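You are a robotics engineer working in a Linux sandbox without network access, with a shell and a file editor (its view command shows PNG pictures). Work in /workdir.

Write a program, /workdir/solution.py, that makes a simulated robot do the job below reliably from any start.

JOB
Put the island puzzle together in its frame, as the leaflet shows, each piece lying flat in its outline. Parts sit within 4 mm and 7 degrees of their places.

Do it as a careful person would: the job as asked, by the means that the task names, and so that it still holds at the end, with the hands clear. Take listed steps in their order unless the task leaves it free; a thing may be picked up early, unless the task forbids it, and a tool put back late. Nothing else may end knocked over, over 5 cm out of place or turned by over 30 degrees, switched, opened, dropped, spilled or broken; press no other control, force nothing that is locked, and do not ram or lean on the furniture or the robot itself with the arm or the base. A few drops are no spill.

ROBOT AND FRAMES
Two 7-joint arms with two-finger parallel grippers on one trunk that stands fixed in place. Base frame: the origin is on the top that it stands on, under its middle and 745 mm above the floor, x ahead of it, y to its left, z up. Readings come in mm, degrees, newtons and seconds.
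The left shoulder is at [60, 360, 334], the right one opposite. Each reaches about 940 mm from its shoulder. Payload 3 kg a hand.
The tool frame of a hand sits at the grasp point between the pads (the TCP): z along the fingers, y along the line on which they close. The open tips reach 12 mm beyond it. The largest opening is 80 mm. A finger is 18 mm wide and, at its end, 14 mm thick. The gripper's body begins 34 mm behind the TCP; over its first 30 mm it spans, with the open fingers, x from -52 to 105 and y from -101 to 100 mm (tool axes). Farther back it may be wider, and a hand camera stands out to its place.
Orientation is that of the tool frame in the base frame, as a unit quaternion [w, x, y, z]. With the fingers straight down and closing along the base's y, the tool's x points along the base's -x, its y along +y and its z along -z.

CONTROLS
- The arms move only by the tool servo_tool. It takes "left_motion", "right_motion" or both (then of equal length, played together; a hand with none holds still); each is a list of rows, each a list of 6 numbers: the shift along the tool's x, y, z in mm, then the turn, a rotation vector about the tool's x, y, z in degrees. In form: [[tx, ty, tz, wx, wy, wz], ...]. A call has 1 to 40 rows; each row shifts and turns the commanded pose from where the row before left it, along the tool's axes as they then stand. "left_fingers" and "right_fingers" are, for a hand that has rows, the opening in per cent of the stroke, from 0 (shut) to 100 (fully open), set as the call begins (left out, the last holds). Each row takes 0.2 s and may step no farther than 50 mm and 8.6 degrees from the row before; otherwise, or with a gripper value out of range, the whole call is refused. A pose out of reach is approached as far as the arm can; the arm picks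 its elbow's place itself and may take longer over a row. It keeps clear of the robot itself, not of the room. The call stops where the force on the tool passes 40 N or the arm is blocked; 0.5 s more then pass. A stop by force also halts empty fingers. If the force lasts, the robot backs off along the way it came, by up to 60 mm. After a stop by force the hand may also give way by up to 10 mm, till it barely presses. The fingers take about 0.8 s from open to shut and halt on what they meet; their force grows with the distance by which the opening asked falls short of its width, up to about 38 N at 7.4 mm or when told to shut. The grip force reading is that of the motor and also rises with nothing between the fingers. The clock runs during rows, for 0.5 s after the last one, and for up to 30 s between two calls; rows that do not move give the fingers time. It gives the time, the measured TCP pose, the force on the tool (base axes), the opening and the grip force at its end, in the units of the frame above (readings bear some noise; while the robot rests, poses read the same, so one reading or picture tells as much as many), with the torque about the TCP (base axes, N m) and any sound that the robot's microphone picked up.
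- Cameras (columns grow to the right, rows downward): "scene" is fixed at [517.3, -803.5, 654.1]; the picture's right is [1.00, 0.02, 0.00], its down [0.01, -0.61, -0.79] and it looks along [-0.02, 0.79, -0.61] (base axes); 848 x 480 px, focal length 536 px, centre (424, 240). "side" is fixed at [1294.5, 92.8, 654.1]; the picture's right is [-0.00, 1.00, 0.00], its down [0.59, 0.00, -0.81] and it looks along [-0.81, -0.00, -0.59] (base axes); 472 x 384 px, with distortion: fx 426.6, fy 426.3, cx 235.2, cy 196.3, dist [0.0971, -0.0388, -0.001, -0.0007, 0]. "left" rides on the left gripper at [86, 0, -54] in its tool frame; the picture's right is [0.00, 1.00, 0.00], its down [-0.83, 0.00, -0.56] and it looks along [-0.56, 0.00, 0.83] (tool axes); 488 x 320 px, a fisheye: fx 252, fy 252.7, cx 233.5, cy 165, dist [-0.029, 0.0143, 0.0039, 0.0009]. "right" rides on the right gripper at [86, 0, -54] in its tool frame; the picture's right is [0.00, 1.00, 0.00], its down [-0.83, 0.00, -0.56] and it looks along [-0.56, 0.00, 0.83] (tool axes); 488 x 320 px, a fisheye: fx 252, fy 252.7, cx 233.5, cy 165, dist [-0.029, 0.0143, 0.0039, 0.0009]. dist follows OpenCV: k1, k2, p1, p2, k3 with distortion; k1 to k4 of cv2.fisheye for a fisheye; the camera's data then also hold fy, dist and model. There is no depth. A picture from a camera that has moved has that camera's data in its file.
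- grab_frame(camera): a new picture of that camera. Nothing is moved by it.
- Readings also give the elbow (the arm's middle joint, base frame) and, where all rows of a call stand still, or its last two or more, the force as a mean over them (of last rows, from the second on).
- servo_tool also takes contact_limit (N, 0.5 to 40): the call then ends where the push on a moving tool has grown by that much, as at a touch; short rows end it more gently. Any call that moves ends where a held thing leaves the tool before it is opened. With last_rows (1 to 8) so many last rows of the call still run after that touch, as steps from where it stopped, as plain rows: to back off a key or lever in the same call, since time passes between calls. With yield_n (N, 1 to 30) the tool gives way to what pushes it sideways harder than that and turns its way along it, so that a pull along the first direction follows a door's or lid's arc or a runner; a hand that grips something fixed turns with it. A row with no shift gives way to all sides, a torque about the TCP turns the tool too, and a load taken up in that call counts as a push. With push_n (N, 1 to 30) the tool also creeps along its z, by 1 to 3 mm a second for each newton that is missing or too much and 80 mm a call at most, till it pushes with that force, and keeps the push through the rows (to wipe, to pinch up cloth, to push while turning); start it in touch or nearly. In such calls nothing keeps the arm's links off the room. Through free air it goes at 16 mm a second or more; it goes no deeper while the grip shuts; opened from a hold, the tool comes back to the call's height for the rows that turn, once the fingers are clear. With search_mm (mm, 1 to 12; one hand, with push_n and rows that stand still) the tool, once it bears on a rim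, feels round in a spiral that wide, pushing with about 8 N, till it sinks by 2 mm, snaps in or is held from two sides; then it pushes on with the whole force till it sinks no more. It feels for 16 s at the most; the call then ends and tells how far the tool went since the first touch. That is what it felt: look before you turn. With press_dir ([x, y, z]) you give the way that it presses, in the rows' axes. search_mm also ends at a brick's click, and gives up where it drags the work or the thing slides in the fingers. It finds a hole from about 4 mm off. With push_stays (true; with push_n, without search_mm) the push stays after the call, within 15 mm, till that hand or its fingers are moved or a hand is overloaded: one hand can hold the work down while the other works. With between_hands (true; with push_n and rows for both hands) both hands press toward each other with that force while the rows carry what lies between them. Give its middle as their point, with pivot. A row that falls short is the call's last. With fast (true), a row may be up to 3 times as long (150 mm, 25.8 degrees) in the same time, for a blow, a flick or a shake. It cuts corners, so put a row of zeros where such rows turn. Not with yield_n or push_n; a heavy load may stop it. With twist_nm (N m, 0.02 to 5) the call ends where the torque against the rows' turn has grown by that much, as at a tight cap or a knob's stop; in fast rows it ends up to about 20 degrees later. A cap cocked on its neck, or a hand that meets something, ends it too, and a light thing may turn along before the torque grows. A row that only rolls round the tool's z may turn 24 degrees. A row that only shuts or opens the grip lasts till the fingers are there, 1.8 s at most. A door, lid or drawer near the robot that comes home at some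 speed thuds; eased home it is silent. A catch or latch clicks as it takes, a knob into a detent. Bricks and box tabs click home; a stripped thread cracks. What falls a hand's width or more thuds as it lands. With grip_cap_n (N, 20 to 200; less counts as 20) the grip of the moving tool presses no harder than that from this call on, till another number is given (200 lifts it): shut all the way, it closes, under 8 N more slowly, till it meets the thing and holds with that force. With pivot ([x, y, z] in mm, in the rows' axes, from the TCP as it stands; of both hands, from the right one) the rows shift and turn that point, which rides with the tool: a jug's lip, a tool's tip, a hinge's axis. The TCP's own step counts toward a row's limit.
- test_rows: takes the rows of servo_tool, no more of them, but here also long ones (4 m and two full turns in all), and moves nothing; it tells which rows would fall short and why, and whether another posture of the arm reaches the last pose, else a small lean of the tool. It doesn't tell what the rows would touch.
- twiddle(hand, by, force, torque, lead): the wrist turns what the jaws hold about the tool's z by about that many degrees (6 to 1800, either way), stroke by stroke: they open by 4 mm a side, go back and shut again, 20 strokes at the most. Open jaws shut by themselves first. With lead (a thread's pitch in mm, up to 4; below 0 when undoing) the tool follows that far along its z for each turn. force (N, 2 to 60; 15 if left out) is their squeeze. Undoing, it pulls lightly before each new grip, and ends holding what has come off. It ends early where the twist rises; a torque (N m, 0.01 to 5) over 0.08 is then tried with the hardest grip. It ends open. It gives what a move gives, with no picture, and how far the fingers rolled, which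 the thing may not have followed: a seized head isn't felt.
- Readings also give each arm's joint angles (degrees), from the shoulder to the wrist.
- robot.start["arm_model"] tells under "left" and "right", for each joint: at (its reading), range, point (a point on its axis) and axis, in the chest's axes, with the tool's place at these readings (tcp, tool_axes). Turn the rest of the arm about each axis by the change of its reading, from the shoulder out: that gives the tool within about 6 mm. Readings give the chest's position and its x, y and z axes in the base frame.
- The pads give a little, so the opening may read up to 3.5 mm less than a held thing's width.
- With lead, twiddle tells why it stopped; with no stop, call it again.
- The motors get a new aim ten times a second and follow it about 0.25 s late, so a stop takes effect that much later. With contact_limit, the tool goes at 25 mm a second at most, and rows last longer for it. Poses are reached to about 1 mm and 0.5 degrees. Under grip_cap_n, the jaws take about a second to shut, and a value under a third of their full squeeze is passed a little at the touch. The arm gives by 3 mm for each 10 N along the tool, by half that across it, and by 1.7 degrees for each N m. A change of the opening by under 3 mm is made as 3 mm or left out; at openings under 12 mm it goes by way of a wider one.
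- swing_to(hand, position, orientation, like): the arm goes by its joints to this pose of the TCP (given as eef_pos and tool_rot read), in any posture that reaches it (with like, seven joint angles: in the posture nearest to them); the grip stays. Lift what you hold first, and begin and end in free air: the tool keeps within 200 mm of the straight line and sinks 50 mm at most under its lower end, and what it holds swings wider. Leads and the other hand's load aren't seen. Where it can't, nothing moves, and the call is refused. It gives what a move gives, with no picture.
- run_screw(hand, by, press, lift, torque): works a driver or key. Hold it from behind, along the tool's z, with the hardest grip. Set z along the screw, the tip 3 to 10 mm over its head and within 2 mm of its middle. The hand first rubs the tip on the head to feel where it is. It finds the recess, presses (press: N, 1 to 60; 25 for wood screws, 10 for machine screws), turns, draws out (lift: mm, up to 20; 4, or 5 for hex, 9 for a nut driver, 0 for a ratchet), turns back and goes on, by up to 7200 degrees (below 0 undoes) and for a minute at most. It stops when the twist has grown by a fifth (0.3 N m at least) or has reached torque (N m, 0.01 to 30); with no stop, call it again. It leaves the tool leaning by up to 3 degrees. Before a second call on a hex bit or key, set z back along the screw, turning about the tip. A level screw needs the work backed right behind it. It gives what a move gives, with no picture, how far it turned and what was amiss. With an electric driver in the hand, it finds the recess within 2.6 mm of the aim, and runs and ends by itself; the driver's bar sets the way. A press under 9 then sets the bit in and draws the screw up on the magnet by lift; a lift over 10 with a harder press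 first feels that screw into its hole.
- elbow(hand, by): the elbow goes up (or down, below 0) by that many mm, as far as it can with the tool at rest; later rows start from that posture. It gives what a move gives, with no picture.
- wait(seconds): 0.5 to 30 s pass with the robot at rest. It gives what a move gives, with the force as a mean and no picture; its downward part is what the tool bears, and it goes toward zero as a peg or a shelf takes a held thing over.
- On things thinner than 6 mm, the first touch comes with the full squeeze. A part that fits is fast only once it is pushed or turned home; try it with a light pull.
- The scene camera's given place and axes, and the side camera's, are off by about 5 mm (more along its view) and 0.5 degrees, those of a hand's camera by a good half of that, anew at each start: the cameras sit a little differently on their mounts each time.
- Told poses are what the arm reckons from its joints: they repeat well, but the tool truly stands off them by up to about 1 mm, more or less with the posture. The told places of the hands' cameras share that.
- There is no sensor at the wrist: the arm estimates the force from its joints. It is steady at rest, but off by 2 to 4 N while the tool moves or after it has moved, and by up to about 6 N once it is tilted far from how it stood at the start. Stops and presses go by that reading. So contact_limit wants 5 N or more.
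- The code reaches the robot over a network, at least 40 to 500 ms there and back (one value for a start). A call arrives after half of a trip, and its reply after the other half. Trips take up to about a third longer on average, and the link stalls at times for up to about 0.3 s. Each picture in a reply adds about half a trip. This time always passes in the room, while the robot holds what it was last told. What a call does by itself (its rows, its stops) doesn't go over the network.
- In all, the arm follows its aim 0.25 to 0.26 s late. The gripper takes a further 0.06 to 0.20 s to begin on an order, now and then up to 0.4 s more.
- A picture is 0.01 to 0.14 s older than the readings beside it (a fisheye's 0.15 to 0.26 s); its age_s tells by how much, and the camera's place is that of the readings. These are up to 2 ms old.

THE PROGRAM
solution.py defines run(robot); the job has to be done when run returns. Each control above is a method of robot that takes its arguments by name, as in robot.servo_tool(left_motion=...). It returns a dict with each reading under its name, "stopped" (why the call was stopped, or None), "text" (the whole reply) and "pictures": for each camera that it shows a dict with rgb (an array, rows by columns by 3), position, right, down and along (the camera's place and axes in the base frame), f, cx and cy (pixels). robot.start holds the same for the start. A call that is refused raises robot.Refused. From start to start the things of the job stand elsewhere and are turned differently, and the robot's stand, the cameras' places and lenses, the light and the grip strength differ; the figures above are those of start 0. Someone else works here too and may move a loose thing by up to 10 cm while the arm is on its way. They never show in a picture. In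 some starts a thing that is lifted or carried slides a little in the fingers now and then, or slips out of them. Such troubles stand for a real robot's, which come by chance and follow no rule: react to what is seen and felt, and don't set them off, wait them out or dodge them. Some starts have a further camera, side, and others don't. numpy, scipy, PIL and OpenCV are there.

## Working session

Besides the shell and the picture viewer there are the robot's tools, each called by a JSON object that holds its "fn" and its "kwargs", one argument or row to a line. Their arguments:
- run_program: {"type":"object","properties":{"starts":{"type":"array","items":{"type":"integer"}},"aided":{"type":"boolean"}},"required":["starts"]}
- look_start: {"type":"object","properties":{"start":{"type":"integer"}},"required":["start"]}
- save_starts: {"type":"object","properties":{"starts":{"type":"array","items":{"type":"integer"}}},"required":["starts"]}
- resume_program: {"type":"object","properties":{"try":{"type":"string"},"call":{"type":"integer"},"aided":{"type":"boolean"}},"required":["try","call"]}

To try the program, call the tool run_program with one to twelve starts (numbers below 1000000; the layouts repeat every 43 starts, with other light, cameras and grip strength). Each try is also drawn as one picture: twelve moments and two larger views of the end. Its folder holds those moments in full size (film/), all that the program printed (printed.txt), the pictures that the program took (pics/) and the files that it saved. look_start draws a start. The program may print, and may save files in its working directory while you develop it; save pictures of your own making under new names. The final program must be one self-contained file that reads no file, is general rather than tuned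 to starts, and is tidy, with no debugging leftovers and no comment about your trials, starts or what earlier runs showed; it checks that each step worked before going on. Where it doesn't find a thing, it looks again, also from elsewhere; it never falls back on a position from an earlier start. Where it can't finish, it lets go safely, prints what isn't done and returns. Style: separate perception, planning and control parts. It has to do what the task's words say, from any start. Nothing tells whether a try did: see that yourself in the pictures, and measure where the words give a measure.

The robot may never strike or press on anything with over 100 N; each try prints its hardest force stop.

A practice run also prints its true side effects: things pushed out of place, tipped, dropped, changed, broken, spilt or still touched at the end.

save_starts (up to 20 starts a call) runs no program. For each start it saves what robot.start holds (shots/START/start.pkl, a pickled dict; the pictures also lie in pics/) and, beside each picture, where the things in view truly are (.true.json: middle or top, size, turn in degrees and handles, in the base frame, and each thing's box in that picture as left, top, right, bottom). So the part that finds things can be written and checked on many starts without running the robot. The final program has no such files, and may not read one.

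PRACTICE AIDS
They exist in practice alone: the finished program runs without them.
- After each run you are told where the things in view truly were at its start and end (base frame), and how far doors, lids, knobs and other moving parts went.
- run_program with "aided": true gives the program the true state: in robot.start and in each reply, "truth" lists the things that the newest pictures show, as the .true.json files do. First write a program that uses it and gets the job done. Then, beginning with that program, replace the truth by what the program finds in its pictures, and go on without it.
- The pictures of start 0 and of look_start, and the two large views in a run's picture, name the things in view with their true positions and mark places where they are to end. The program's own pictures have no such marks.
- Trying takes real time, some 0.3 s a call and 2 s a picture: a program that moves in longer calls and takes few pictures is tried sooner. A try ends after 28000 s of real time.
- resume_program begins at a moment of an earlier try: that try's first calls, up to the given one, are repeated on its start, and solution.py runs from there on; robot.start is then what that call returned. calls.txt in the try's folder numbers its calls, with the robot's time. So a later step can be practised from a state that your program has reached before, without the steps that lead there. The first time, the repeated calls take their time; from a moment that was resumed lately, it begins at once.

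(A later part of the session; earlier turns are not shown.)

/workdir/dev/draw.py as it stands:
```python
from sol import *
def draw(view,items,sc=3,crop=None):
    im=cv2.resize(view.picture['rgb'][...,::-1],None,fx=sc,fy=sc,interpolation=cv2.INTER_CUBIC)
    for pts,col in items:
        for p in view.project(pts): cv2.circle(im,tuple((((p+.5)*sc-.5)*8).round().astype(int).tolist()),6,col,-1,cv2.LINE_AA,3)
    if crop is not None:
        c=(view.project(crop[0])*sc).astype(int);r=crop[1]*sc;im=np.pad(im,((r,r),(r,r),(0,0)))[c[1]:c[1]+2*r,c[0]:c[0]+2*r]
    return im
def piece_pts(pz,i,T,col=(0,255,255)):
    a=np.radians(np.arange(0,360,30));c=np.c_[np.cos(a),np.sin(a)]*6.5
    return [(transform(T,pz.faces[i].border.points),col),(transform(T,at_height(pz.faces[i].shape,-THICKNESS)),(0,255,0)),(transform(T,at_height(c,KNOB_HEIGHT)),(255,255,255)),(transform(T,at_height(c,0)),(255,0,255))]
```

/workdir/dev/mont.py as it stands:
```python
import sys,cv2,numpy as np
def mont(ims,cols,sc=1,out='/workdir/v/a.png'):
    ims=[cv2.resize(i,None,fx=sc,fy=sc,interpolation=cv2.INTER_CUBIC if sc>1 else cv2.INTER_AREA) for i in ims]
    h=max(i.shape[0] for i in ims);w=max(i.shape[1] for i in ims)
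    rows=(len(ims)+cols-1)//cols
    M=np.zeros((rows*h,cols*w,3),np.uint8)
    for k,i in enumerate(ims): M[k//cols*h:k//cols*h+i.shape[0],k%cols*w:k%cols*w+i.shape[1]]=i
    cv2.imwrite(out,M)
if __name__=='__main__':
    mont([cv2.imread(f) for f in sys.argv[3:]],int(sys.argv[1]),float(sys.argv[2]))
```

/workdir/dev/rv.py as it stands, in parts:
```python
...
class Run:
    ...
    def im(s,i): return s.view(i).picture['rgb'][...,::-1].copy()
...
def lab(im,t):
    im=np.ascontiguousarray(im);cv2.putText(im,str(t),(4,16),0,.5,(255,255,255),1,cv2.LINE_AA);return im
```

{"fn": "run_program", "kwargs": {
  "starts": [4,44,61,75,92,141,188,234,265,310,355,400]
}}

```text
start 4: the program ran to its end; ended at 711 s after 371 calls; force stops 0; side effects: none; picture: runs/012_start4/film.png
truly, at the start (base frame, mm): puzzle piece middle [585.0, 265.0, 23.0], turned -19.0 degrees; puzzle piece middle [330.0, -389.0, 23.0], turned 180.0 degrees; puzzle piece middle [308.0, -58.0, 23.0], turned 69.0 degrees; puzzle piece middle [669.0, 151.0, 23.0], turned 11.0 degrees; puzzle piece middle [520.0, -223.0, 23.0], turned -1.0 degrees; puzzle piece middle [363.0, -231.0, 23.0], turned 88.0 degrees; puzzle piece middle [718.0, 282.0, 23.0], turned -48.0 degrees; puzzle piece middle [830.0, 322.0, 21.0], turned -118.0 degrees; puzzle piece middle [769.0, 181.0, 23.0], turned 52.0 degrees; puzzle piece middle [282.0, -157.0, 23.0], turned 117.0 degrees; puzzle piece middle [382.0, -129.0, 23.0], turned 1.0 degrees; puzzle piece middle [900.0, 210.0, 23.0], turned 157.0 degrees; red work board middle [527.0, 10.0, 5.0], turned 45.0 degrees; puzzle frame middle [509.0, 28.0, 15.0], turned 45.0 degrees; island puzzle leaflet middle [240.0, 207.0, 133.0],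 turned 34.0 degrees
truly, at the end (base frame, mm): puzzle piece middle [404.0, 7.0, 28.0], turned 45.0 degrees; puzzle piece middle [443.0, 52.0, 28.0], turned 45.0 degrees; puzzle piece middle [489.0, 85.0, 28.0], turned 45.0 degrees; puzzle piece middle [528.0, 132.0, 28.0], turned 45.0 degrees; puzzle piece middle [449.0, -39.0, 28.0], turned 45.0 degrees; puzzle piece middle [466.0, 6.0, 28.0], turned 45.0 degrees; puzzle piece middle [510.0, 21.0, 28.0], turned 45.0 degrees; puzzle piece middle [544.0, 63.0, 28.0], turned 45.0 degrees; puzzle piece middle [577.0, 99.0, 28.0], turned 45.0 degrees; puzzle piece middle [491.0, -76.0, 28.0], turned 45.0 degrees; puzzle piece middle [525.0, -33.0, 28.0], turned 44.0 degrees; puzzle piece middle [570.0, 4.0, 28.0], turned 45.0 degrees; puzzle piece middle [612.0, 50.0, 28.0], turned 45.0 degrees
['left', 'right', 'scene', 'side'] The puzzle is complete.
robot s 711.1 real s 994 views 100 SHORT 0 MISHAP 0 SLID 2 SEEK 0 STAGE 1 worst [1.72 1.65 0.62 0.47]

start 44: the program ran to its end; ended at 803 s after 375 calls; force stops 0; side effects: none; picture: runs/012_start44/film.png
truly, at the start (base frame, mm): puzzle piece middle [409.0, 35.0, 23.0], turned 70.0 degrees; puzzle piece middle [526.0, -654.0, 14.0], turned -58.0 degrees; puzzle piece middle [409.0, -373.0, 23.0], turned 114.0 degrees; puzzle piece middle [516.0, 30.0, 23.0], turned 56.0 degrees; puzzle piece middle [656.0, -345.0, 23.0], turned 120.0 degrees; puzzle piece middle [593.0, -463.0, 23.0], turned 100.0 degrees; puzzle piece middle [418.0, 139.0, 23.0], turned -71.0 degrees; puzzle piece middle [578.0, 264.0, 21.0], turned -37.0 degrees; puzzle piece middle [408.0, -541.0, 23.0], turned 138.0 degrees; puzzle piece middle [567.0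, 155.0, 23.0], turned 102.0 degrees; puzzle piece middle [460.0, -461.0, 23.0], turned 162.0 degrees; puzzle piece middle [664.0, -140.0, 23.0], turned 79.0 degrees; puzzle piece middle [643.0, 29.0, 23.0], turned 90.0 degrees; puzzle frame middle [490.0, -170.0, 15.0], turned 90.0 degrees; red work board middle [515.0, -170.0, 5.0], turned 90.0 degrees; red t-shirt middle [490.0, 536.0, 28.0], its own corners (two of the hem, then the upper outer ends) [[553.0, 518.0, 2.0], [524.0, 605.0, 2.0], [494.0, 632.0, 1.0], [534.0, 454.0, 1.0]], the middle of its top edge [390.0, 557.0, 2.0], 20% lying open
truly, at the end (base frame, mm): puzzle piece middle [431.0, -260.0, 28.0], turned 90.0 degrees; puzzle piece middle [426.0, -200.0, 28.0], turned 90.0 degrees; puzzle piece middle [436.0, -146.0, 28.0], turned 90.0 degrees; puzzle piece middle [429.0, -84.0, 28.0], turned 90.0 degrees; puzzle piece middle [496.0, -260.0, 28.0], turned 90.0 degrees; puzzle piece middle [475.0, -216.0, 28.0], turned 90.0 degrees; puzzle piece middle [496.0, -175.0, 28.0], turned 90.0 degrees; puzzle piece middle [489.0, -121.0, 28.0], turned 90.0 degrees; puzzle piece middle [488.0, -73.0, 28.0], turned 90.0 degrees; puzzle piece middle [551.0, -257.0, 28.0], turned 90.0 degrees; puzzle piece middle [545.0, -202.0, 28.0], turned 90.0 degrees; puzzle piece middle [550.0, -143.0, 28.0], turned 90.0 degrees; puzzle piece middle [547.0, -83.0, 28.0], turned 90.0 degrees
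['left', 'right', 'scene', 'side'] The puzzle is complete.
robot s 802.7 real s 1049 views 97 SHORT 0 MISHAP 0 SLID 0 SEEK 0 STAGE 0 worst [1.33 1.28 0.62 0.33]

start 61: the program ran to its end; ended at 944 s after 473 calls; force stops 0; side effects: none; picture: runs/012_start61/film.png
truly, at the start (base frame, mm): puzzle piece middle [459.0, 185.0, 23.0], turned 70.0 degrees; puzzle piece middle [597.0, -320.0, 23.0], turned -83.0 degrees; puzzle piece middle [459.0, -223.0, 23.0], turned 114.0 degrees; puzzle piece middle [506.0, 389.0, 23.0], turned -121.0 degrees; puzzle piece middle [715.0, -171.0, 23.0], turned 164.0 degrees; puzzle piece middle [495.0, -509.0, 14.0], turned 90.0 degrees; puzzle piece middle [511.0, 266.0, 23.0], turned 116.0 degrees; puzzle piece middle [622.0, 396.0, 23.0], turned 15.0 degrees; puzzle piece middle [458.0, -391.0, 23.0], turned 138.0 degrees; puzzle piece middle [615.0, 272.0, 23.0], turned 97.0 degrees; puzzle piece middle [510.0, -311.0, 23.0], turned 162.0 degrees; puzzle piece middle [679.0, -286.0, 23.0], turned 4.0 degrees; puzzle piece middle [671.0, 181.0, 23.0], turned 98.0 degrees; puzzle frame middle [540.0, -20.0, 15.0], turned 90.0 degrees; red work board middle [565.0, -20.0, 5.0], turned 90.0 degrees; red t-shirt middle [540.0, 686.0, 28.0], its own corners (two of the hem, then the upper outer ends) [[603.0, 668.0, 2.0], [574.0, 755.0, 2.0], [544.0, 782.0, 1.0], [584.0, 604.0, 1.0]], the middle of its top edge [440.0, 707.0, 2.0], 20% lying open
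truly, at the end (base frame, mm): puzzle piece middle [480.0, -109.0, 28.0], turned 90.0 degrees; puzzle piece middle [475.0, -49.0, 28.0], turned 90.0 degrees; puzzle piece middle [484.0, 5.0, 28.0], turned 90.0 degrees; puzzle piece middle [479.0, 66.0, 28.0], turned 90.0 degrees; puzzle piece middle [545.0, -110.0, 28.0], turned 90.0 degrees; puzzle piece middle [525.0, -66.0, 28.0], turned 90.0 degrees; puzzle piece middle [545.0, -25.0, 28.0], turned 90.0 degrees; puzzle piece middle [539.0, 29.0, 28.0], turned 90.0 degrees; puzzle piece middle [537.0, 78.0, 28.0], turned 90.0 degrees; puzzle piece middle [600.0, -106.0, 28.0], turned 90.0 degrees; puzzle piece middle [594.0, -53.0, 28.0], turned 90.0 degrees; puzzle piece middle [599.0, 6.0, 28.0], turned 90.0 degrees; puzzle piece middle [596.0, 68.0, 28.0], turned 90.0 degrees
['left', 'right', 'scene', 'side'] side unused Piece 4: it did not arrive with the hand.
Piece 11: it has left the fingers.
Piece 5: it has left the fingers.
Piece 9: it has left the fingers.
Piece 9: it did not arrive with the hand.
The puzzle is complete.
robot s 944.1 real s 1215 views 113 SHORT 5 MISHAP 5 SLID 4 SEEK 0 STAGE 0 worst [2.41 1.92 0.74 0.36]

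start 75: the program ran to its end; ended at 757 s after 404 calls; force stops 0; side effects: none; picture: runs/012_start75/film.png
truly, at the start (base frame, mm): puzzle piece middle [531.0, 249.0, 23.0], turned -21.0 degrees; puzzle piece middle [209.0, -378.0, 18.0], turned -122.0 degrees; puzzle piece middle [281.0, -84.0, 23.0], turned 43.0 degrees; puzzle piece middle [598.0, 151.0, 23.0], turned 11.0 degrees; puzzle piece middle [394.0, -210.0, 23.0], turned -9.0 degrees; puzzle piece middle [318.0, -319.0, 23.0], turned 121.0 degrees; puzzle piece middle [600.0, 336.0, 23.0], turned -124.0 degrees; puzzle piece middle [825.0, 216.0, 23.0], turned 75.0 degrees; puzzle piece middle [119.0, -176.0, 23.0], turned 92.0 degrees; puzzle piece middle [650.0, 235.0, 23.0], turned -41.0 degrees; puzzle piece middle [211.0, -157.0, 23.0], turned 117.0 degrees; puzzle piece middle [499.0, -148.0, 23.0], turned -24.0 degrees; puzzle piece middle [704.0, 104.0, 23.0], turned 97.0 degrees; red work board middle [456.0, 11.0, 5.0], turned 45.0 degrees; puzzle frame middle [438.0, 28.0, 15.0], turned 45.0 degrees; island puzzle leaflet middle [255.0, 233.0, 133.0], turned 43.0 degrees
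truly, at the end (base frame, mm): puzzle piece middle [333.0, 7.0, 28.0], turned 45.0 degrees; puzzle piece middle [372.0, 52.0, 28.0], turned 45.0 degrees; puzzle piece middle [418.0, 85.0, 28.0], turned 45.0 degrees; puzzle piece middle [457.0, 133.0, 28.0], turned 45.0 degrees; puzzle piece middle [378.0, -39.0, 28.0], turned 45.0 degrees; puzzle piece middle [395.0, 7.0, 28.0], turned 45.0 degrees; puzzle piece middle [438.0, 20.0, 28.0], turned 45.0 degrees; puzzle piece middle [473.0, 62.0, 28.0], turned 45.0 degrees; puzzle piece middle [506.0, 99.0, 28.0], turned 45.0 degrees; puzzle piece middle [420.0, -75.0, 28.0], turned 45.0 degrees; puzzle piece middle [454.0, -33.0, 28.0], turned 45.0 degrees; puzzle piece middle [499.0, 5.0, 28.0], turned 45.0 degrees; puzzle piece middle [541.0, 50.0, 28.0], turned 45.0 degrees
['left', 'right', 'scene', 'side'] Piece 0: it does not go in.
The puzzle is complete.
robot s 756.9 real s 1104 views 114 SHORT 4 MISHAP 1 SLID 1 SEEK 0 STAGE 1 worst [1.78 1.74 0.69 0.56]

start 92: the program ran to its end; ended at 645 s after 348 calls; force stops 0; side effects: none; picture: runs/012_start92/film.png
truly, at the start (base frame, mm): puzzle piece middle [597.0, 230.0, 23.0], turned 25.0 degrees; puzzle piece middle [369.0, -318.0, 23.0], turned -53.0 degrees; puzzle piece middle [227.0, -68.0, 23.0], turned 140.0 degrees; puzzle piece middle [669.0, 151.0, 23.0], turned 11.0 degrees; puzzle piece middle [484.0, -233.0, 23.0], turned 45.0 degrees; puzzle piece middle [251.0, -295.0, 23.0], turned -169.0 degrees; puzzle piece middle [691.0, 251.0, 23.0], turned 71.0 degrees; puzzle piece middle [878.0, 220.0, 23.0], turned -40.0 degrees; puzzle piece middle [147.0, -117.0, 20.0], turned 49.0 degrees; puzzle piece middle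 [781.0, 299.0, 23.0], turned 147.0 degrees; puzzle piece middle [282.0, -157.0, 23.0], turned 117.0 degrees; puzzle piece middle [382.0, -129.0, 23.0], turned 1.0 degrees; puzzle piece middle [744.0, 77.0, 23.0], turned 53.0 degrees; red work board middle [527.0, 10.0, 5.0], turned 45.0 degrees; puzzle frame middle [509.0, 28.0, 15.0], turned 45.0 degrees; island puzzle leaflet middle [347.0, 278.0, 133.0], turned 34.0 degrees
truly, at the end (base frame, mm): puzzle piece middle [403.0, 6.0, 28.0], turned 45.0 degrees; puzzle piece middle [443.0, 52.0, 28.0], turned 45.0 degrees; puzzle piece middle [487.0, 84.0, 28.0], turned 45.0 degrees; puzzle piece middle [527.0, 131.0, 28.0], turned 45.0 degrees; puzzle piece middle [449.0, -40.0, 28.0], turned 45.0 degrees; puzzle piece middle [466.0, 5.0, 28.0], turned 45.0 degrees; puzzle piece middle [509.0, 18.0, 28.0], turned 45.0 degrees; puzzle piece middle [543.0, 61.0, 28.0], turned 45.0 degrees; puzzle piece middle [576.0, 98.0, 28.0], turned 45.0 degrees; puzzle piece middle [490.0, -76.0, 28.0], turned 45.0 degrees; puzzle piece middle [524.0, -34.0, 28.0], turned 45.0 degrees; puzzle piece middle [569.0, 4.0, 28.0], turned 45.0 degrees; puzzle piece middle [611.0, 49.0, 28.0], turned 45.0 degrees
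['left', 'right', 'scene', 'side'] The puzzle is complete.
robot s 645.2 real s 926 views 96 SHORT 0 MISHAP 0 SLID 3 SEEK 0 STAGE 0 worst [1.95 1.84 0.6  0.52]

start 141: the program ran to its end; ended at 702 s after 387 calls; force stops 0; side effects: none; picture: runs/012_start141/film.png
truly, at the start (base frame, mm): puzzle piece middle [632.0, 265.0, 23.0], turned 25.0 degrees; puzzle piece middle [319.0, -385.0, 14.0], turned -47.0 degrees; puzzle piece middle [263.0, -35.0, 23.0], turned -145.0 degrees; puzzle piece middle [704.0, 186.0, 23.0], turned 11.0 degrees; puzzle piece middle [492.0, -201.0, 23.0], turned 98.0 degrees; puzzle piece middle [418.0, -280.0, 23.0], turned 99.0 degrees; puzzle piece middle [786.0, 366.0, 23.0], turned 85.0 degrees; puzzle piece middle [874.0, 171.0, 23.0], turned -34.0 degrees; puzzle piece middle [233.0, -155.0, 23.0], turned 48.0 degrees; puzzle piece middle [804.0, 216.0, 23.0], turned 52.0 degrees; puzzle piece middle [317.0, -121.0, 23.0], turned 117.0 degrees; puzzle piece middle [418.0, -93.0, 23.0], turned 1.0 degrees; puzzle piece middle [780.0, 113.0, 23.0], turned 53.0 degrees; island puzzle leaflet middle [371.0, 344.0, 133.0], turned 36.0 degrees; red work board middle [562.0, 46.0, 5.0], turned 45.0 degrees; puzzle frame middle [544.0, 64.0, 15.0], turned 45.0 degrees
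truly, at the end (base frame, mm): puzzle piece middle [439.0, 42.0, 28.0], turned 45.0 degrees; puzzle piece middle [480.0, 88.0, 28.0], turned 45.0 degrees; puzzle piece middle [524.0, 120.0, 28.0], turned 45.0 degrees; puzzle piece middle [563.0, 167.0, 28.0], turned 45.0 degrees; puzzle piece middle [485.0, -4.0, 28.0], turned 45.0 degrees; puzzle piece middle [502.0, 41.0, 28.0], turned 45.0 degrees; puzzle piece middle [546.0, 55.0, 28.0], turned 45.0 degrees; puzzle piece middle [580.0, 98.0, 28.0], turned 45.0 degrees; puzzle piece middle [612.0, 135.0, 28.0], turned 45.0 degrees; puzzle piece middle [527.0, -41.0, 28.0], turned 45.0 degrees; puzzle piece middle [561.0, 2.0, 28.0], turned 45.0 degrees; puzzle piece middle [606.0, 40.0, 28.0], turned 45.0 degrees; puzzle piece middle [648.0, 85.0, 28.0], turned 45.0 degrees
['left', 'right', 'scene', 'side'] Piece 6: the fingers missed its knob.
The puzzle is complete.
robot s 702.2 real s 1000 views 101 SHORT 0 MISHAP 1 SLID 1 SEEK 0 STAGE 0 worst [1.69 1.38 0.81 0.35]

start 188: the program ran to its end; ended at 640 s after 345 calls; force stops 0; side effects: none; picture: runs/012_start188/film.png
truly, at the start (base frame, mm): puzzle piece middle [562.0, 265.0, 23.0], turned 25.0 degrees; puzzle piece middle [191.0, -247.0, 23.0], turned 111.0 degrees; puzzle piece middle [230.0, 7.0, 23.0], turned -52.0 degrees; puzzle piece middle [634.0, 186.0, 23.0], turned 11.0 degrees; puzzle piece middle [407.0, -170.0, 23.0], turned 137.0 degrees; puzzle piece middle [299.0, -222.0, 23.0], turned 55.0 degrees; puzzle piece middle [698.0, 374.0, 23.0], turned 82.0 degrees; puzzle piece middle [785.0, 303.0, 23.0], turned -143.0 degrees; puzzle piece middle [154.0, -141.0, 23.0], turned 92.0 degrees; puzzle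 piece middle [733.0, 216.0, 23.0], turned 52.0 degrees; puzzle piece middle [246.0, -121.0, 23.0], turned 117.0 degrees; puzzle piece middle [347.0, -93.0, 23.0], turned 1.0 degrees; puzzle piece middle [709.0, 113.0, 23.0], turned 53.0 degrees; red work board middle [491.0, 46.0, 5.0], turned 45.0 degrees; puzzle frame middle [474.0, 64.0, 15.0], turned 45.0 degrees; island puzzle leaflet middle [204.0, 247.0, 133.0], turned 41.0 degrees
truly, at the end (base frame, mm): puzzle piece middle [368.0, 42.0, 28.0], turned 45.0 degrees; puzzle piece middle [408.0, 88.0, 28.0], turned 45.0 degrees; puzzle piece middle [452.0, 119.0, 28.0], turned 45.0 degrees; puzzle piece middle [491.0, 167.0, 28.0], turned 45.0 degrees; puzzle piece middle [414.0, -4.0, 28.0], turned 45.0 degrees; puzzle piece middle [430.0, 41.0, 28.0], turned 45.0 degrees; puzzle piece middle [474.0, 55.0, 28.0], turned 45.0 degrees; puzzle piece middle [508.0, 97.0, 28.0], turned 45.0 degrees; puzzle piece middle [541.0, 134.0, 28.0], turned 45.0 degrees; puzzle piece middle [455.0, -41.0, 28.0], turned 45.0 degrees; puzzle piece middle [488.0, 1.0, 28.0], turned 45.0 degrees; puzzle piece middle [534.0, 39.0, 28.0], turned 45.0 degrees; puzzle piece middle [576.0, 85.0, 28.0], turned 45.0 degrees
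['left', 'right', 'scene', 'side'] The puzzle is complete.
robot s 639.5 real s 923 views 96 SHORT 0 MISHAP 0 SLID 0 SEEK 0 STAGE 0 worst [1.95 1.81 0.68 0.41]

start 234: the program ran to its end; ended at 757 s after 385 calls; force stops 0; side effects: none; picture: runs/012_start234/film.png
truly, at the start (base frame, mm): puzzle piece middle [597.0, 230.0, 23.0], turned 25.0 degrees; puzzle piece middle [231.0, -341.0, 17.0], turned 48.0 degrees; puzzle piece middle [308.0, -58.0, 23.0], turned 69.0 degrees; puzzle piece middle [669.0, 151.0, 23.0], turned 11.0 degrees; puzzle piece middle [504.0, -217.0, 23.0], turned -109.0 degrees; puzzle piece middle [363.0, -231.0, 23.0], turned 88.0 degrees; puzzle piece middle [674.0, 352.0, 23.0], turned -31.0 degrees; puzzle piece middle [841.0, 282.0, 23.0], turned -32.0 degrees; puzzle piece middle [152.0, -151.0, 23.0], turned -13.0 degrees; puzzle piece middle [769.0, 181.0, 23.0], turned 52.0 degrees; puzzle piece middle [282.0, -156.0, 23.0], turned 117.0 degrees; puzzle piece middle [316.0, -383.0, 23.0], turned 115.0 degrees; puzzle piece middle [744.0, 77.0, 23.0], turned 53.0 degrees; red work board middle [527.0, 11.0, 5.0], turned 45.0 degrees; puzzle frame middle [509.0, 28.0, 15.0], turned 45.0 degrees; island puzzle leaflet middle [250.0, 230.0, 133.0], turned 51.0 degrees
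truly, at the end (base frame, mm): puzzle piece middle [404.0, 6.0, 28.0], turned 45.0 degrees; puzzle piece middle [444.0, 52.0, 28.0], turned 45.0 degrees; puzzle piece middle [488.0, 83.0, 28.0], turned 45.0 degrees; puzzle piece middle [529.0, 131.0, 28.0], turned 45.0 degrees; puzzle piece middle [450.0, -40.0, 28.0], turned 45.0 degrees; puzzle piece middle [467.0, 5.0, 28.0], turned 45.0 degrees; puzzle piece middle [510.0, 19.0, 28.0], turned 45.0 degrees; puzzle piece middle [544.0, 61.0, 28.0], turned 45.0 degrees; puzzle piece middle [578.0, 98.0, 28.0], turned 45.0 degrees; puzzle piece middle [492.0, -76.0, 28.0], turned 45.0 degrees; puzzle piece middle [526.0, -34.0, 28.0], turned 45.0 degrees; puzzle piece middle [571.0, 4.0, 28.0], turned 45.0 degrees; puzzle piece middle [613.0, 49.0, 28.0], turned 45.0 degrees
['left', 'right', 'scene', 'side'] side unused Piece 5: it did not arrive with the hand.
The puzzle is complete.
robot s 757.1 real s 1076 views 105 SHORT 1 MISHAP 1 SLID 1 SEEK 0 STAGE 1 worst [1.63 1.71 0.61 0.49]

start 265: the program ran to its end; ended at 823 s after 373 calls; force stops 0; side effects: none; picture: runs/012_start265/film.png
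truly, at the start (base frame, mm): puzzle piece middle [459.0, 185.0, 23.0], turned 70.0 degrees; puzzle piece middle [632.0, -409.0, 23.0], turned 168.0 degrees; puzzle piece middle [459.0, -223.0, 23.0], turned 114.0 degrees; puzzle piece middle [574.0, 371.0, 23.0], turned 62.0 degrees; puzzle piece middle [732.0, -212.0, 21.0], turned 42.0 degrees; puzzle piece middle [620.0, -306.0, 23.0], turned 133.0 degrees; puzzle piece middle [473.0, 362.0, 23.0], turned -15.0 degrees; puzzle piece middle [693.0, 404.0, 23.0], turned -23.0 degrees; puzzle piece middle [383.0, -394.0, 19.0], turned 161.0 degrees; puzzle piece middle [577.0, 275.0, 23.0], turned -94.0 degrees; puzzle piece middle [510.0, -311.0, 23.0], turned 162.0 degrees; puzzle piece middle [561.0, -221.0, 23.0], turned 46.0 degrees; puzzle piece middle [684.0, 264.0, 23.0], turned 97.0 degrees; puzzle frame middle [540.0, -20.0, 15.0], turned 90.0 degrees; red work board middle [565.0, -20.0, 5.0], turned 90.0 degrees; red t-shirt middle [540.0, 686.0, 28.0], its own corners (two of the hem, then the upper outer ends) [[603.0, 668.0, 2.0], [574.0, 755.0, 2.0], [544.0, 782.0, 1.0], [584.0, 604.0, 1.0]], the middle of its top edge [440.0, 707.0, 2.0], 20% lying open
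truly, at the end (base frame, mm): puzzle piece middle [482.0, -110.0, 28.0], turned 90.0 degrees; puzzle piece middle [477.0, -50.0, 28.0], turned 90.0 degrees; puzzle piece middle [486.0, 4.0, 28.0], turned 90.0 degrees; puzzle piece middle [480.0, 66.0, 28.0], turned 90.0 degrees; puzzle piece middle [547.0, -110.0, 28.0], turned 90.0 degrees; puzzle piece middle [526.0, -67.0, 28.0], turned 90.0 degrees; puzzle piece middle [547.0, -26.0, 28.0], turned 90.0 degrees; puzzle piece middle [540.0, 28.0, 28.0], turned 90.0 degrees; puzzle piece middle [539.0, 77.0, 28.0], turned 90.0 degrees; puzzle piece middle [602.0, -107.0, 28.0], turned 90.0 degrees; puzzle piece middle [596.0, -53.0, 28.0], turned 90.0 degrees; puzzle piece middle [601.0, 6.0, 28.0], turned 90.0 degrees; puzzle piece middle [598.0, 67.0, 28.0], turned 90.0 degrees
['left', 'right', 'scene', 'side'] The puzzle is complete.
robot s 823.2 real s 1094 views 97 SHORT 0 MISHAP 0 SLID 1 SEEK 0 STAGE 0 worst [1.87 1.52 0.75 0.48]

start 310: the program ran to its end; ended at 790 s after 430 calls; force stops 0; side effects: none; picture: runs/012_start310/film.png
truly, at the start (base frame, mm): puzzle piece middle [471.0, 183.0, 23.0], turned 16.0 degrees; puzzle piece middle [650.0, -417.0, 23.0], turned -179.0 degrees; puzzle piece middle [392.0, -286.0, 20.0], turned -94.0 degrees; puzzle piece middle [423.0, 310.0, 23.0], turned -148.0 degrees; puzzle piece middle [677.0, -219.0, 23.0], turned 36.0 degrees; puzzle piece middle [486.0, -490.0, 14.0], turned 178.0 degrees; puzzle piece middle [555.0, 396.0, 23.0], turned 18.0 degrees; puzzle piece middle [672.0, 348.0, 23.0], turned 92.0 degrees; puzzle piece middle [464.0, -373.0, 23.0], turned -4.0 degrees; puzzle piece middle [521.0, 290.0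, 23.0], turned -21.0 degrees; puzzle piece middle [516.0, -255.0, 23.0], turned 98.0 degrees; puzzle piece middle [706.0, 53.0, 23.0], turned 99.0 degrees; puzzle piece middle [671.0, 181.0, 23.0], turned 98.0 degrees; puzzle frame middle [540.0, -20.0, 15.0], turned 90.0 degrees; red work board middle [565.0, -20.0, 5.0], turned 90.0 degrees; island puzzle leaflet middle [251.0, -12.0, 133.0], turned 95.0 degrees
truly, at the end (base frame, mm): puzzle piece middle [480.0, -110.0, 28.0], turned 90.0 degrees; puzzle piece middle [475.0, -49.0, 28.0], turned 90.0 degrees; puzzle piece middle [485.0, 6.0, 28.0], turned 90.0 degrees; puzzle piece middle [478.0, 66.0, 28.0], turned 90.0 degrees; puzzle piece middle [544.0, -110.0, 28.0], turned 90.0 degrees; puzzle piece middle [524.0, -66.0, 28.0], turned 90.0 degrees; puzzle piece middle [545.0, -24.0, 28.0], turned 89.0 degrees; puzzle piece middle [539.0, 29.0, 28.0], turned 90.0 degrees; puzzle piece middle [537.0, 78.0, 28.0], turned 90.0 degrees; puzzle piece middle [600.0, -106.0, 28.0], turned 90.0 degrees; puzzle piece middle [594.0, -53.0, 28.0], turned 90.0 degrees; puzzle piece middle [599.0, 6.0, 28.0], turned 90.0 degrees; puzzle piece middle [596.0, 68.0, 28.0], turned 90.0 degrees
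['left', 'right', 'scene', 'side'] Piece 0: it did not arrive with the hand.
Piece 7: it did not arrive with the hand.
The puzzle is complete.
robot s 789.5 real s 1100 views 108 SHORT 2 MISHAP 2 SLID 0 SEEK 0 STAGE 1 worst [1.97 1.56 0.49 0.67]

start 355: the program ran to its end; ended at 715 s after 380 calls; force stops 0; side effects: none; picture: runs/012_start355/film.png
truly, at the start (base frame, mm): puzzle piece middle [494.0, 374.0, 23.0], turned -49.0 degrees; puzzle piece middle [706.0, -412.0, 23.0], turned -7.0 degrees; puzzle piece middle [459.0, -223.0, 23.0], turned 114.0 degrees; puzzle piece middle [566.0, 180.0, 23.0], turned 56.0 degrees; puzzle piece middle [724.0, -199.0, 23.0], turned -22.0 degrees; puzzle piece middle [557.0, -426.0, 23.0], turned 18.0 degrees; puzzle piece middle [511.0, 266.0, 23.0], turned 116.0 degrees; puzzle piece middle [598.0, 379.0, 23.0], turned -92.0 degrees; puzzle piece middle [458.0, -391.0, 23.0], turned 138.0 degrees; puzzle piece middle [615.0, 272.0, 23.0], turned 97.0 degrees; puzzle piece middle [510.0, -311.0, 23.0], turned 162.0 degrees; puzzle piece middle [561.0, -221.0, 23.0], turned 46.0 degrees; puzzle piece middle [671.0, 181.0, 23.0], turned 98.0 degrees; puzzle frame middle [540.0, -20.0, 15.0], turned 90.0 degrees; red work board middle [565.0, -20.0, 5.0], turned 90.0 degrees; island puzzle leaflet middle [218.0, -14.0, 133.0], turned 108.0 degrees
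truly, at the end (base frame, mm): puzzle piece middle [480.0, -111.0, 28.0], turned 90.0 degrees; puzzle piece middle [476.0, -51.0, 28.0], turned 90.0 degrees; puzzle piece middle [486.0, 4.0, 28.0], turned 90.0 degrees; puzzle piece middle [479.0, 66.0, 28.0], turned 90.0 degrees; puzzle piece middle [546.0, -110.0, 28.0], turned 90.0 degrees; puzzle piece middle [525.0, -67.0, 28.0], turned 90.0 degrees; puzzle piece middle [546.0, -26.0, 28.0], turned 89.0 degrees; puzzle piece middle [540.0, 28.0, 28.0], turned 90.0 degrees; puzzle piece middle [538.0, 77.0, 28.0], turned 90.0 degrees; puzzle piece middle [600.0, -107.0, 28.0], turned 90.0 degrees; puzzle piece middle [594.0, -54.0, 28.0], turned 90.0 degrees; puzzle piece middle [599.0, 6.0, 28.0], turned 90.0 degrees; puzzle piece middle [597.0, 67.0, 28.0], turned 90.0 degrees
['left', 'right', 'scene', 'side'] The puzzle is complete.
robot s 714.9 real s 1005 views 97 SHORT 0 MISHAP 0 SLID 0 SEEK 0 STAGE 0 worst [2.04 1.99 0.74 0.43]

start 400: the program ran to its end; ended at 652 s after 352 calls; force stops 0; side effects: none; picture: runs/012_start400/film.png
truly, at the start (base frame, mm): puzzle piece middle [597.0, 230.0, 23.0], turned 25.0 degrees; puzzle piece middle [406.0, -313.0, 23.0], turned -133.0 degrees; puzzle piece middle [308.0, -58.0, 23.0], turned 69.0 degrees; puzzle piece middle [693.0, 274.0, 23.0], turned 142.0 degrees; puzzle piece middle [465.0, -210.0, 23.0], turned -9.0 degrees; puzzle piece middle [243.0, -268.0, 23.0], turned 68.0 degrees; puzzle piece middle [780.0, 340.0, 23.0], turned -50.0 degrees; puzzle piece middle [820.0, 264.0, 23.0], turned 144.0 degrees; puzzle piece middle [150.0, -141.0, 23.0], turned -43.0 degrees; puzzle piece middle [769.0, 181.0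, 23.0], turned 52.0 degrees; puzzle piece middle [282.0, -157.0, 23.0], turned 117.0 degrees; puzzle piece middle [600.0, -118.0, 23.0], turned -27.0 degrees; puzzle piece middle [744.0, 77.0, 23.0], turned 53.0 degrees; puzzle frame middle [509.0, 28.0, 15.0], turned 45.0 degrees; red work board middle [527.0, 10.0, 5.0], turned 45.0 degrees
truly, at the end (base frame, mm): puzzle piece middle [404.0, 7.0, 28.0], turned 45.0 degrees; puzzle piece middle [444.0, 54.0, 28.0], turned 45.0 degrees; puzzle piece middle [489.0, 85.0, 28.0], turned 45.0 degrees; puzzle piece middle [527.0, 133.0, 28.0], turned 45.0 degrees; puzzle piece middle [450.0, -39.0, 28.0], turned 45.0 degrees; puzzle piece middle [466.0, 7.0, 28.0], turned 45.0 degrees; puzzle piece middle [510.0, 21.0, 28.0], turned 45.0 degrees; puzzle piece middle [544.0, 64.0, 28.0], turned 45.0 degrees; puzzle piece middle [577.0, 100.0, 28.0], turned 45.0 degrees; puzzle piece middle [492.0, -75.0, 28.0], turned 45.0 degrees; puzzle piece middle [525.0, -33.0, 28.0], turned 45.0 degrees; puzzle piece middle [570.0, 6.0, 28.0], turned 45.0 degrees; puzzle piece middle [612.0, 51.0, 28.0], turned 45.0 degrees
['left', 'right', 'scene', 'side'] The puzzle is complete.
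robot s 651.6 real s 962 views 99 SHORT 0 MISHAP 0 SLID 3 SEEK 0 STAGE 0 worst [1.47 1.46 0.81 0.43]
```

```bash
cd /workdir && grep -n -B22 -A6 "MISHAP" runs/012_start75/log.txt | cut -c1-200 | grep -v " rec " | head -60; echo; grep -n -B9 -A12 "MISHAP" runs/012_start141/log.txt | cut -c1-200 | grep -v "framefit"
```

```text
192-[  224.5 v34]   move left [427.29 -71.29  41.59] err [-0.09  0.09  2.21] 0.35 F [-1.1, 0.8, 4.3] [-0.02, 0.13, 0.14] 12.5 g  
193-[  224.5 v35]   held  [-0.  0. -0. -0.  0. -0.] intool [  3.97  -0.18 -17.58] 0.86 0.61
194-[  226.4 v35]   move left [427.29 -71.29  49.59] err [-0.19 -0.21 -0.39] 0.19 F [0.7, 1.4, -2.1] [0.0, 0.06, 0.08] 12.5   
195-[  226.4 v36]   held  [ 0. -0.  0.  0.  0.  0.] intool [  3.97  -0.18 -17.58] 0.85 0.61
196-[  226.4 v36]   framefit [ 0.12  0.02  0.01 -0.   -0.01  0.02] 0.82 0.49
197-[  226.4 v36]   framefit [ 0.12  0.02  0.01  0.   -0.01  0.02] 0.82 0.49
198-[  226.4 v36] entry 0 [8.   1.05 0.  ] 1.548790286332757
199-[  230.3 v36]   move left [426.14 -72.62  41.47] err [-0.84  0.12  2.03] 0.36 F [-0.2, 0.8, 3.4] [-0.2, -0.08, 0.0] 12.5 g  
200-[  230.3 v37]   held  [ 0. -0.  0. -0.  0.  0.] intool [  3.97  -0.18 -17.58] 0.86 0.61
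201-[  232.2 v37]   move left [426.14 -72.62  49.47] err [-1.04  0.32 -0.37] 0.19 F [-0.2, 0.7, -1.4] [0.15, 0.04, -0.28] 12.5   
202-[  232.2 v38]   held  [ 0. -0.  0.  0.  0.  0.] intool [  3.97  -0.18 -17.58] 0.85 0.61
203-[  232.2 v38]   framefit [ 0.23 -0.1  -0.13 -0.03 -0.02  0.02] 0.83 0.48
204-[  232.2 v38]   framefit [ 0.22 -0.1  -0.12 -0.03 -0.02  0.02] 0.83 0.48
205-[  232.2 v38] entry 0 [8.   1.02 0.  ] 1.5202988999423084
206-[  235.6 v38]   move left [426.75 -71.12  41.36] err [-0.55  1.12  2.44] 0.17 F [-0.6, 1.4, 1.0] [-0.01, -0.15, 0.0] 12.5 g SHORT stopped in row 12 (left hand): the force on the tool changed by as
207-[  237.2 v38]   move left [426.2 -70.   51.8] err [ 0.  -0.4  0. ] 0.0 F [-0.9, 1.3, -1.1] [0.03, -0.04, -0.13] 12.5   
208-[  237.2 v39]   held  [ 0. -0.  0. -0.  0.  0.] intool [  3.97  -0.18 -17.58] 0.85 0.61
209-[  237.2 v39]   framefit [-0.31  0.01 -0.22  0.01 -0.02  0.03] 0.84 0.53
210-[  237.2 v39]   framefit [-0.31  0.01 -0.22  0.01 -0.02  0.03] 0.84 0.53
211-[  237.2 v39] entry 0 [8.   1.17 0.  ] 1.6716492603977091
212-[  240.7 v39]   move left [427.88 -72.66  41.23] err [-0.18 -0.14  2.57] 0.18 F [-1.4, 0.7, -0.4] [-0.11, -0.06, -0.11] 12.5 g SHORT stopped in row 13 (left hand): the force on the tool changed by
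213-[  242.3 v39]   move left [427.7 -72.8  51.8] err [0.1 0.1 0.1] 0.11 F [-0.7, 0.4, -1.6] [0.01, -0.22, -0.25] 12.5   
214:[  242.3 v39] MISHAP in move_on it does not go in
215-[  248.1 v39]   move left [645.53 233.1   77.44] err [ 0.17 -0.4  -1.14] 0.39 F [-1.3, 0.7, -2.2] [0.16, -0.1, -0.27] 12.5   
216-[  250.9 v39]   move left [645.53 233.1   40.  ] err [ 0.17 -0.2  -0.7 ] 0.35 F [-0.3, 1.4, -0.6] [-0.08, -0.01, -0.13] 12.5 g  
217-[  252.5 v39]   move left [645.53 233.1   34.5 ] err [ 0.77 -0.5   3.3 ] 0.35 F [-0.7, 1.1, -1.1] [-0.1, -0.12, -0.17] 12.5 g SHORT stopped in row 5 (left hand): the force on the tool changed by a
218-[  256.3 v39]   move left [646.3 232.6 115. ] err [-0.5  0.  -0.2] 0.16 F [-1.2, 0.8, -2.0] [0.19, -0.16, -0.32] 27.3   
219-[  262.6 v39]   swing left 1 [475.15  -8.11 196.84] [ 38.7  25.8   3.7 100.6  -2.8  80.6  -1.9] dq 1.7
220-[  262.6 v39] goto left cost 0.5 of 399 lean 27 

454-[  615.9 v89]   swing right 1 [ 344.69 -319.99  670.23] [  8.5 -34.9  -0.3 100.    0.  114.9 -45. ] dq 0.5
455-[  621.4 v89]   swing left 1 [786.41 368.53  89.19] [   0.5   43.1   -1.3   98.3   -5.4   21.2 -165.8] dq 1.9
456-[  621.4 v89] goto left cost 1.7 of 196 lean 18 
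457-[  621.4 v90]   rec 6 [788. 369.  18.  85.   1.] 0.88 0.47
458-[  621.4 v90] known 13
459-[  621.4 v90] approached 6 [787.94 368.93  17.    84.89   0.07]
460-[  625.3 v90]   move left [786.7  368.71  62.19] err [ 0.3  -0.11  0.51] 0.37 F [-1.5, -0.1, 0.5] [0.03, -0.19, -0.06] 39.8   
461-[  627.6 v90]   move left [786.7  368.71  34.19] err [ 0.3  -0.11  0.91] 0.37 F [-2.3, 0.1, -1.9] [0.02, -0.35, -0.07] 39.8 g  
462-[  629.4 v90]   fingers left 0 0.0 19.2 [-2.2, 0.0, -1.9]
463:[  629.4 v90] MISHAP in move_on the fingers missed its knob
464-[  633.3 v90]   move left [786.7  368.71 115.  ] err [ 0.4  -0.21  0.6 ] 0.37 F [-1.5, -1.9, -0.3] [0.23, -0.32, -0.1] 27.0   
465-[  642.0 v90]   swing left 1 [582.64  25.73 196.84] [ 37.8  37.6  -4.8  81.5  -2.4  87.6 -11.2] dq 0.2
466-[  642.0 v90] goto left cost 1.0 of 431 lean 27 
469-[  647.0 v91]   swing left 1 [788.71 367.98  89.2 ] [  6.6  58.3  -6.6  62.6  -7.9  71.6 -44.4] dq 0.7
470-[  647.0 v91] goto left cost 1.5 of 174 lean 18 
471-[  647.0 v92]   rec 6 [749. 332.  17.  85.   0.] 0.89 0.29
472-[  647.0 v92] known 13
473-[  651.8 v92]   swing left 1 [750.15 331.54  89.29] [  5.   51.9  -0.5  73.1  -9.3  71.  -26.1] dq 0.2
474-[  651.8 v92] goto left cost 1.3 of 230 lean 18 
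475-[  651.8 v93]   rec 6 [749. 332.  18.  85.   1.] 0.86 0.28
```

```bash
cd /workdir && grep -h "SLID" runs/012_start*/log.txt | cut -c1-170; grep -h "SHORT" runs/012_start{61,234,310}/log.txt | cut -c1-220
```

```text
[  401.4 v56]   held SLID [ 0.2  -0.8  -4.   -0.51  1.63  2.03] intool [  6.61   0.08 -20.81] 0.74 0.5
[  397.1 v55]   held SLID [ 0.56  0.5  -4.27  0.69 -0.79 -2.22] intool [  5.94   0.23 -20.85] 0.79 0.68
[  267.5 v30]   held SLID [ 0.52  0.41 -5.56  0.53  0.25 -3.34] intool [  6.32   0.53 -22.62] 0.93 0.56
[  281.9 v37]   held SLID [-0.44 -0.19 -2.15 -0.55  0.12 -1.71] intool [  5.47   0.57 -19.01] 0.7 0.62
[  594.8 v82]   held SLID [ 0.55 -0.2  -1.74  0.06 -1.26  2.28] intool [  5.27   0.75 -18.4 ] 0.62 0.57
[  221.9 v33]   held SLID [-0.6   1.44  2.76 -1.33  4.92  0.86] intool [  0.03  -0.63 -14.15] 0.53 0.64
[  225.3 v34]   held SLID [ 0.87 -2.03 -3.94  0.58 -4.59  2.4 ] intool [  2.66  -0.08 -17.78] 0.75 0.65
[  295.9 v45]   held SLID [ 0.15 -1.07 -2.19 -2.31 -1.85  3.24] intool [  7.05   0.04 -18.91] 0.68 0.52
[  326.3 v40]   held SLID [ 0.02 -0.34 -1.39 -0.47 -1.06  2.78] intool [  4.78   0.06 -18.17] 0.79 0.69
[  367.8 v46]   held SLID [ 0.19 -0.21 -0.91 -0.6   0.27  5.66] intool [  5.46   0.15 -18.05] 0.78 0.65
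[  449.0 v55]   held SLID [-0.13 -0.2  -4.89  0.15 -0.06 -3.15] intool [  6.18   0.33 -21.96] 0.85 0.53
[  906.5 v107]   held SLID [-0.6  -0.63 -6.77 -0.92  0.5   2.71] intool [  8.18   0.01 -23.02] 0.68 0.62
[  484.2 v75]   held SLID [ 0.47 -0.68 -6.05 -0.93 -0.73 -2.3 ] intool [  7.34   0.31 -22.37] 0.88 0.64
[  286.4 v41]   held SLID [ 0.12 -0.06 -3.85  0.52 -0.1  -0.23] intool [  5.57   0.12 -20.54] 0.89 0.56
[  290.9 v42]   held SLID [ 0.23 -1.2  -2.82 -1.8   0.   -6.2 ] intool [  7.57   0.35 -22.86] 0.72 0.57
[  491.4 v72]   held SLID [-0.56 -0.41 -3.65 -0.61  0.25 -2.4 ] intool [  6.43   0.17 -20.44] 0.86 0.48
[  292.4 v35]   move right [597.02 -53.46  77.33] err [-0.02 -0.04 -0.03] 0.32 F [-1.1, 0.5, 2.1] [-0.01, -0.2, -0.02] 0.0  SHORT stopped in row 18 (right hand): the held thing left the tool; the commanded pose is now th
[  412.1 v50]   move left [674.17 182.55  76.65] err [-0.17  0.05  0.75] 0.21 F [-1.6, 0.4, 0.8] [0.14, -0.19, -0.19] 0.0  SHORT stopped in row 6 (left hand): the held thing left the tool; the commanded pose is now the m
[  590.6 v71]   move right [ 600.13 -318.3    76.63] err [-0.03 -0.4   0.27] 0.26 F [-2.3, 0.6, 1.2] [0.0, -0.2, 0.1] 0.0  SHORT stopped in row 5 (right hand): the held thing left the tool; the commanded pose is now the 
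[  728.1 v86]   move left [624.76 394.43  76.66] err [ 0.24 -0.03  0.14] 0.4 F [-0.8, -1.3, -0.3] [0.13, -0.19, -0.19] 0.0  SHORT stopped in row 6 (left hand): the held thing left the tool; the commanded pose is now the 
[  775.0 v90]   move left [539.56  30.92  77.19] err [ 65.14 279.88   0.11] 53.9 F [-1.5, -1.5, 2.1] [0.16, -0.2, -0.12] 0.0  SHORT stopped in row 6 (left hand): the held thing left the tool; the commanded pose is now th
[  476.9 v66]   move left [442.74  55.19  76.73] err [-180.84 -332.79    5.67] 6.83 F [-0.3, -0.7, -0.8] [-0.02, -0.09, -0.04] 0.0  SHORT stopped in row 5 (left hand): the held thing left the tool; the commanded pose is 
[  225.2 v29]   move left [ 603.15 -107.98   77.  ] err [-62.75 293.28   0.4 ] 82.04 F [-0.6, 0.5, -0.3] [-0.24, 0.07, -0.11] 0.0  SHORT stopped in row 7 (left hand): the held thing left the tool; the commanded pose is n
[  589.1 v79]   move right [483.61   5.39  77.38] err [  25.09 -215.59    1.42] 107.08 F [-1.0, 1.6, -0.8] [0.15, -0.17, 0.18] 0.0  SHORT stopped in row 6 (right hand): the held thing left the tool; the commanded pose is
```

```bash
cd /workdir && sed -n 160,193p runs/012_start75/log.txt | cut -c1-200 | grep -v " rec \|framefit"; cd dev; export OMP_NUM_THREADS=1 OPENBLAS_NUM_THREADS=1; cat > t25.py <<'E'
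from rv import *
R=Run(12,75)
ims=[lab(R.im(i),i) for i in (30,31,32,33,34,35)]
mont(ims,3,1.25)
E
python3 t25.py
```

```text
[  190.6 v27] goto left cost 1.8 of 163 lean 18 
[  190.6 v28] known 13
[  190.6 v28] approached 0 [645.64 234.29  17.01 -41.09   0.06]
[  195.2 v28]   move left [646.09 233.12  62.21] err [-0.19  0.68  0.19] 0.31 F [-0.2, 0.9, -0.2] [-0.16, -0.03, -0.09] 40.0   
[  197.6 v28]   move left [646.06 233.11  34.21] err [0.14 0.59 0.39] 0.31 F [-1.1, 0.7, -0.1] [0.03, -0.25, -0.04] 40.0 g  
[  199.4 v28]   fingers left 0 12.5 42.6 [-1.2, 0.4, -0.4]
[  201.2 v28]   move left [646.06 233.11  76.65] err [0.34 0.79 0.95] 0.31 F [-0.7, 1.2, -2.4] [-0.03, -0.15, -0.06] 12.2   
[  201.2 v29]   held  [-0.92  0.32 -0.37 -0.9   2.4   2.  ] intool [  3.97  -0.18 -17.58] 0.9 0.62
[  207.1 v29]   move left [421.95 -78.6   77.38] err [0.25 0.7  0.32] 0.14 F [0.3, 1.9, -1.5] [-0.06, 0.01, 0.02] 12.2   
[  207.1 v30]   held  [ 0. -0.  0.  0.  0.  0.] intool [  3.97  -0.18 -17.58] 0.83 0.62
[  207.1 v30] entry 0 [8.   1.14 0.  ] 1.6439771806549246
[  210.3 v30]   move left [426.44 -71.84  52.16] err [0.26 0.54 0.34] 0.15 F [0.3, 1.6, 0.6] [-0.05, -0.06, -0.01] 12.2 g  
[  210.3 v31]   held  [ 0. -0.  0.  0.  0.  0.] intool [  3.97  -0.18 -17.58] 0.85 0.62
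[  210.3 v31] entry 0 [8.   1.13 0.  ] 1.6304119682737392
[  214.0 v31]   move left [426.66 -71.93  41.24] err [0.24 0.33 2.66] 0.32 F [-0.1, 1.4, 4.3] [-0.08, 0.04, -0.07] 12.2 g  
[  214.0 v32]   held  [ 0.  0. -0. -0.  0. -0.] intool [  3.97  -0.18 -17.58] 0.86 0.62
[  215.8 v32]   move left [426.66 -71.93  49.24] err [0.14 0.43 0.46] 0.18 F [-0.8, 0.7, -1.5] [0.12, -0.01, -0.11] 12.2   
[  215.8 v33]   held  [ 0. -0.  0.  0.  0.  0.] intool [  3.97  -0.18 -17.58] 0.84 0.62
[  215.8 v33] entry 0 [8.   1.06 0.  ] 1.5611421495790898
[  219.5 v33]   move left [426.77 -71.99  41.22] err [0.13 0.49 2.98] 0.13 F [-0.4, 1.3, 0.5] [0.01, -0.15, 0.01] 12.2 g SHORT stopped in row 13 (left hand): the force on the tool changed by as much a
[  221.1 v33]   move left [426.9 -71.5  52.2] err [-0.1  0.2 -0.1] 0.11 F [-0.3, 0.5, -1.2] [0.16, -0.06, -0.13] 12.2   
[  221.1 v34]   held  [ 0. -0.  0.  0.  0.  0.] intool [  3.97  -0.18 -17.58] 0.85 0.62
[  221.1 v34] entry 0 [8.   1.12 0.  ] 1.6226668005138245
[  224.5 v34]   move left [427.29 -71.29  41.59] err [-0.09  0.09  2.21] 0.35 F [-1.1, 0.8, 4.3] [-0.02, 0.13, 0.14] 12.5 g  
[  224.5 v35]   held  [-0.  0. -0. -0.  0. -0.] intool [  3.97  -0.18 -17.58] 0.86 0.61
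```

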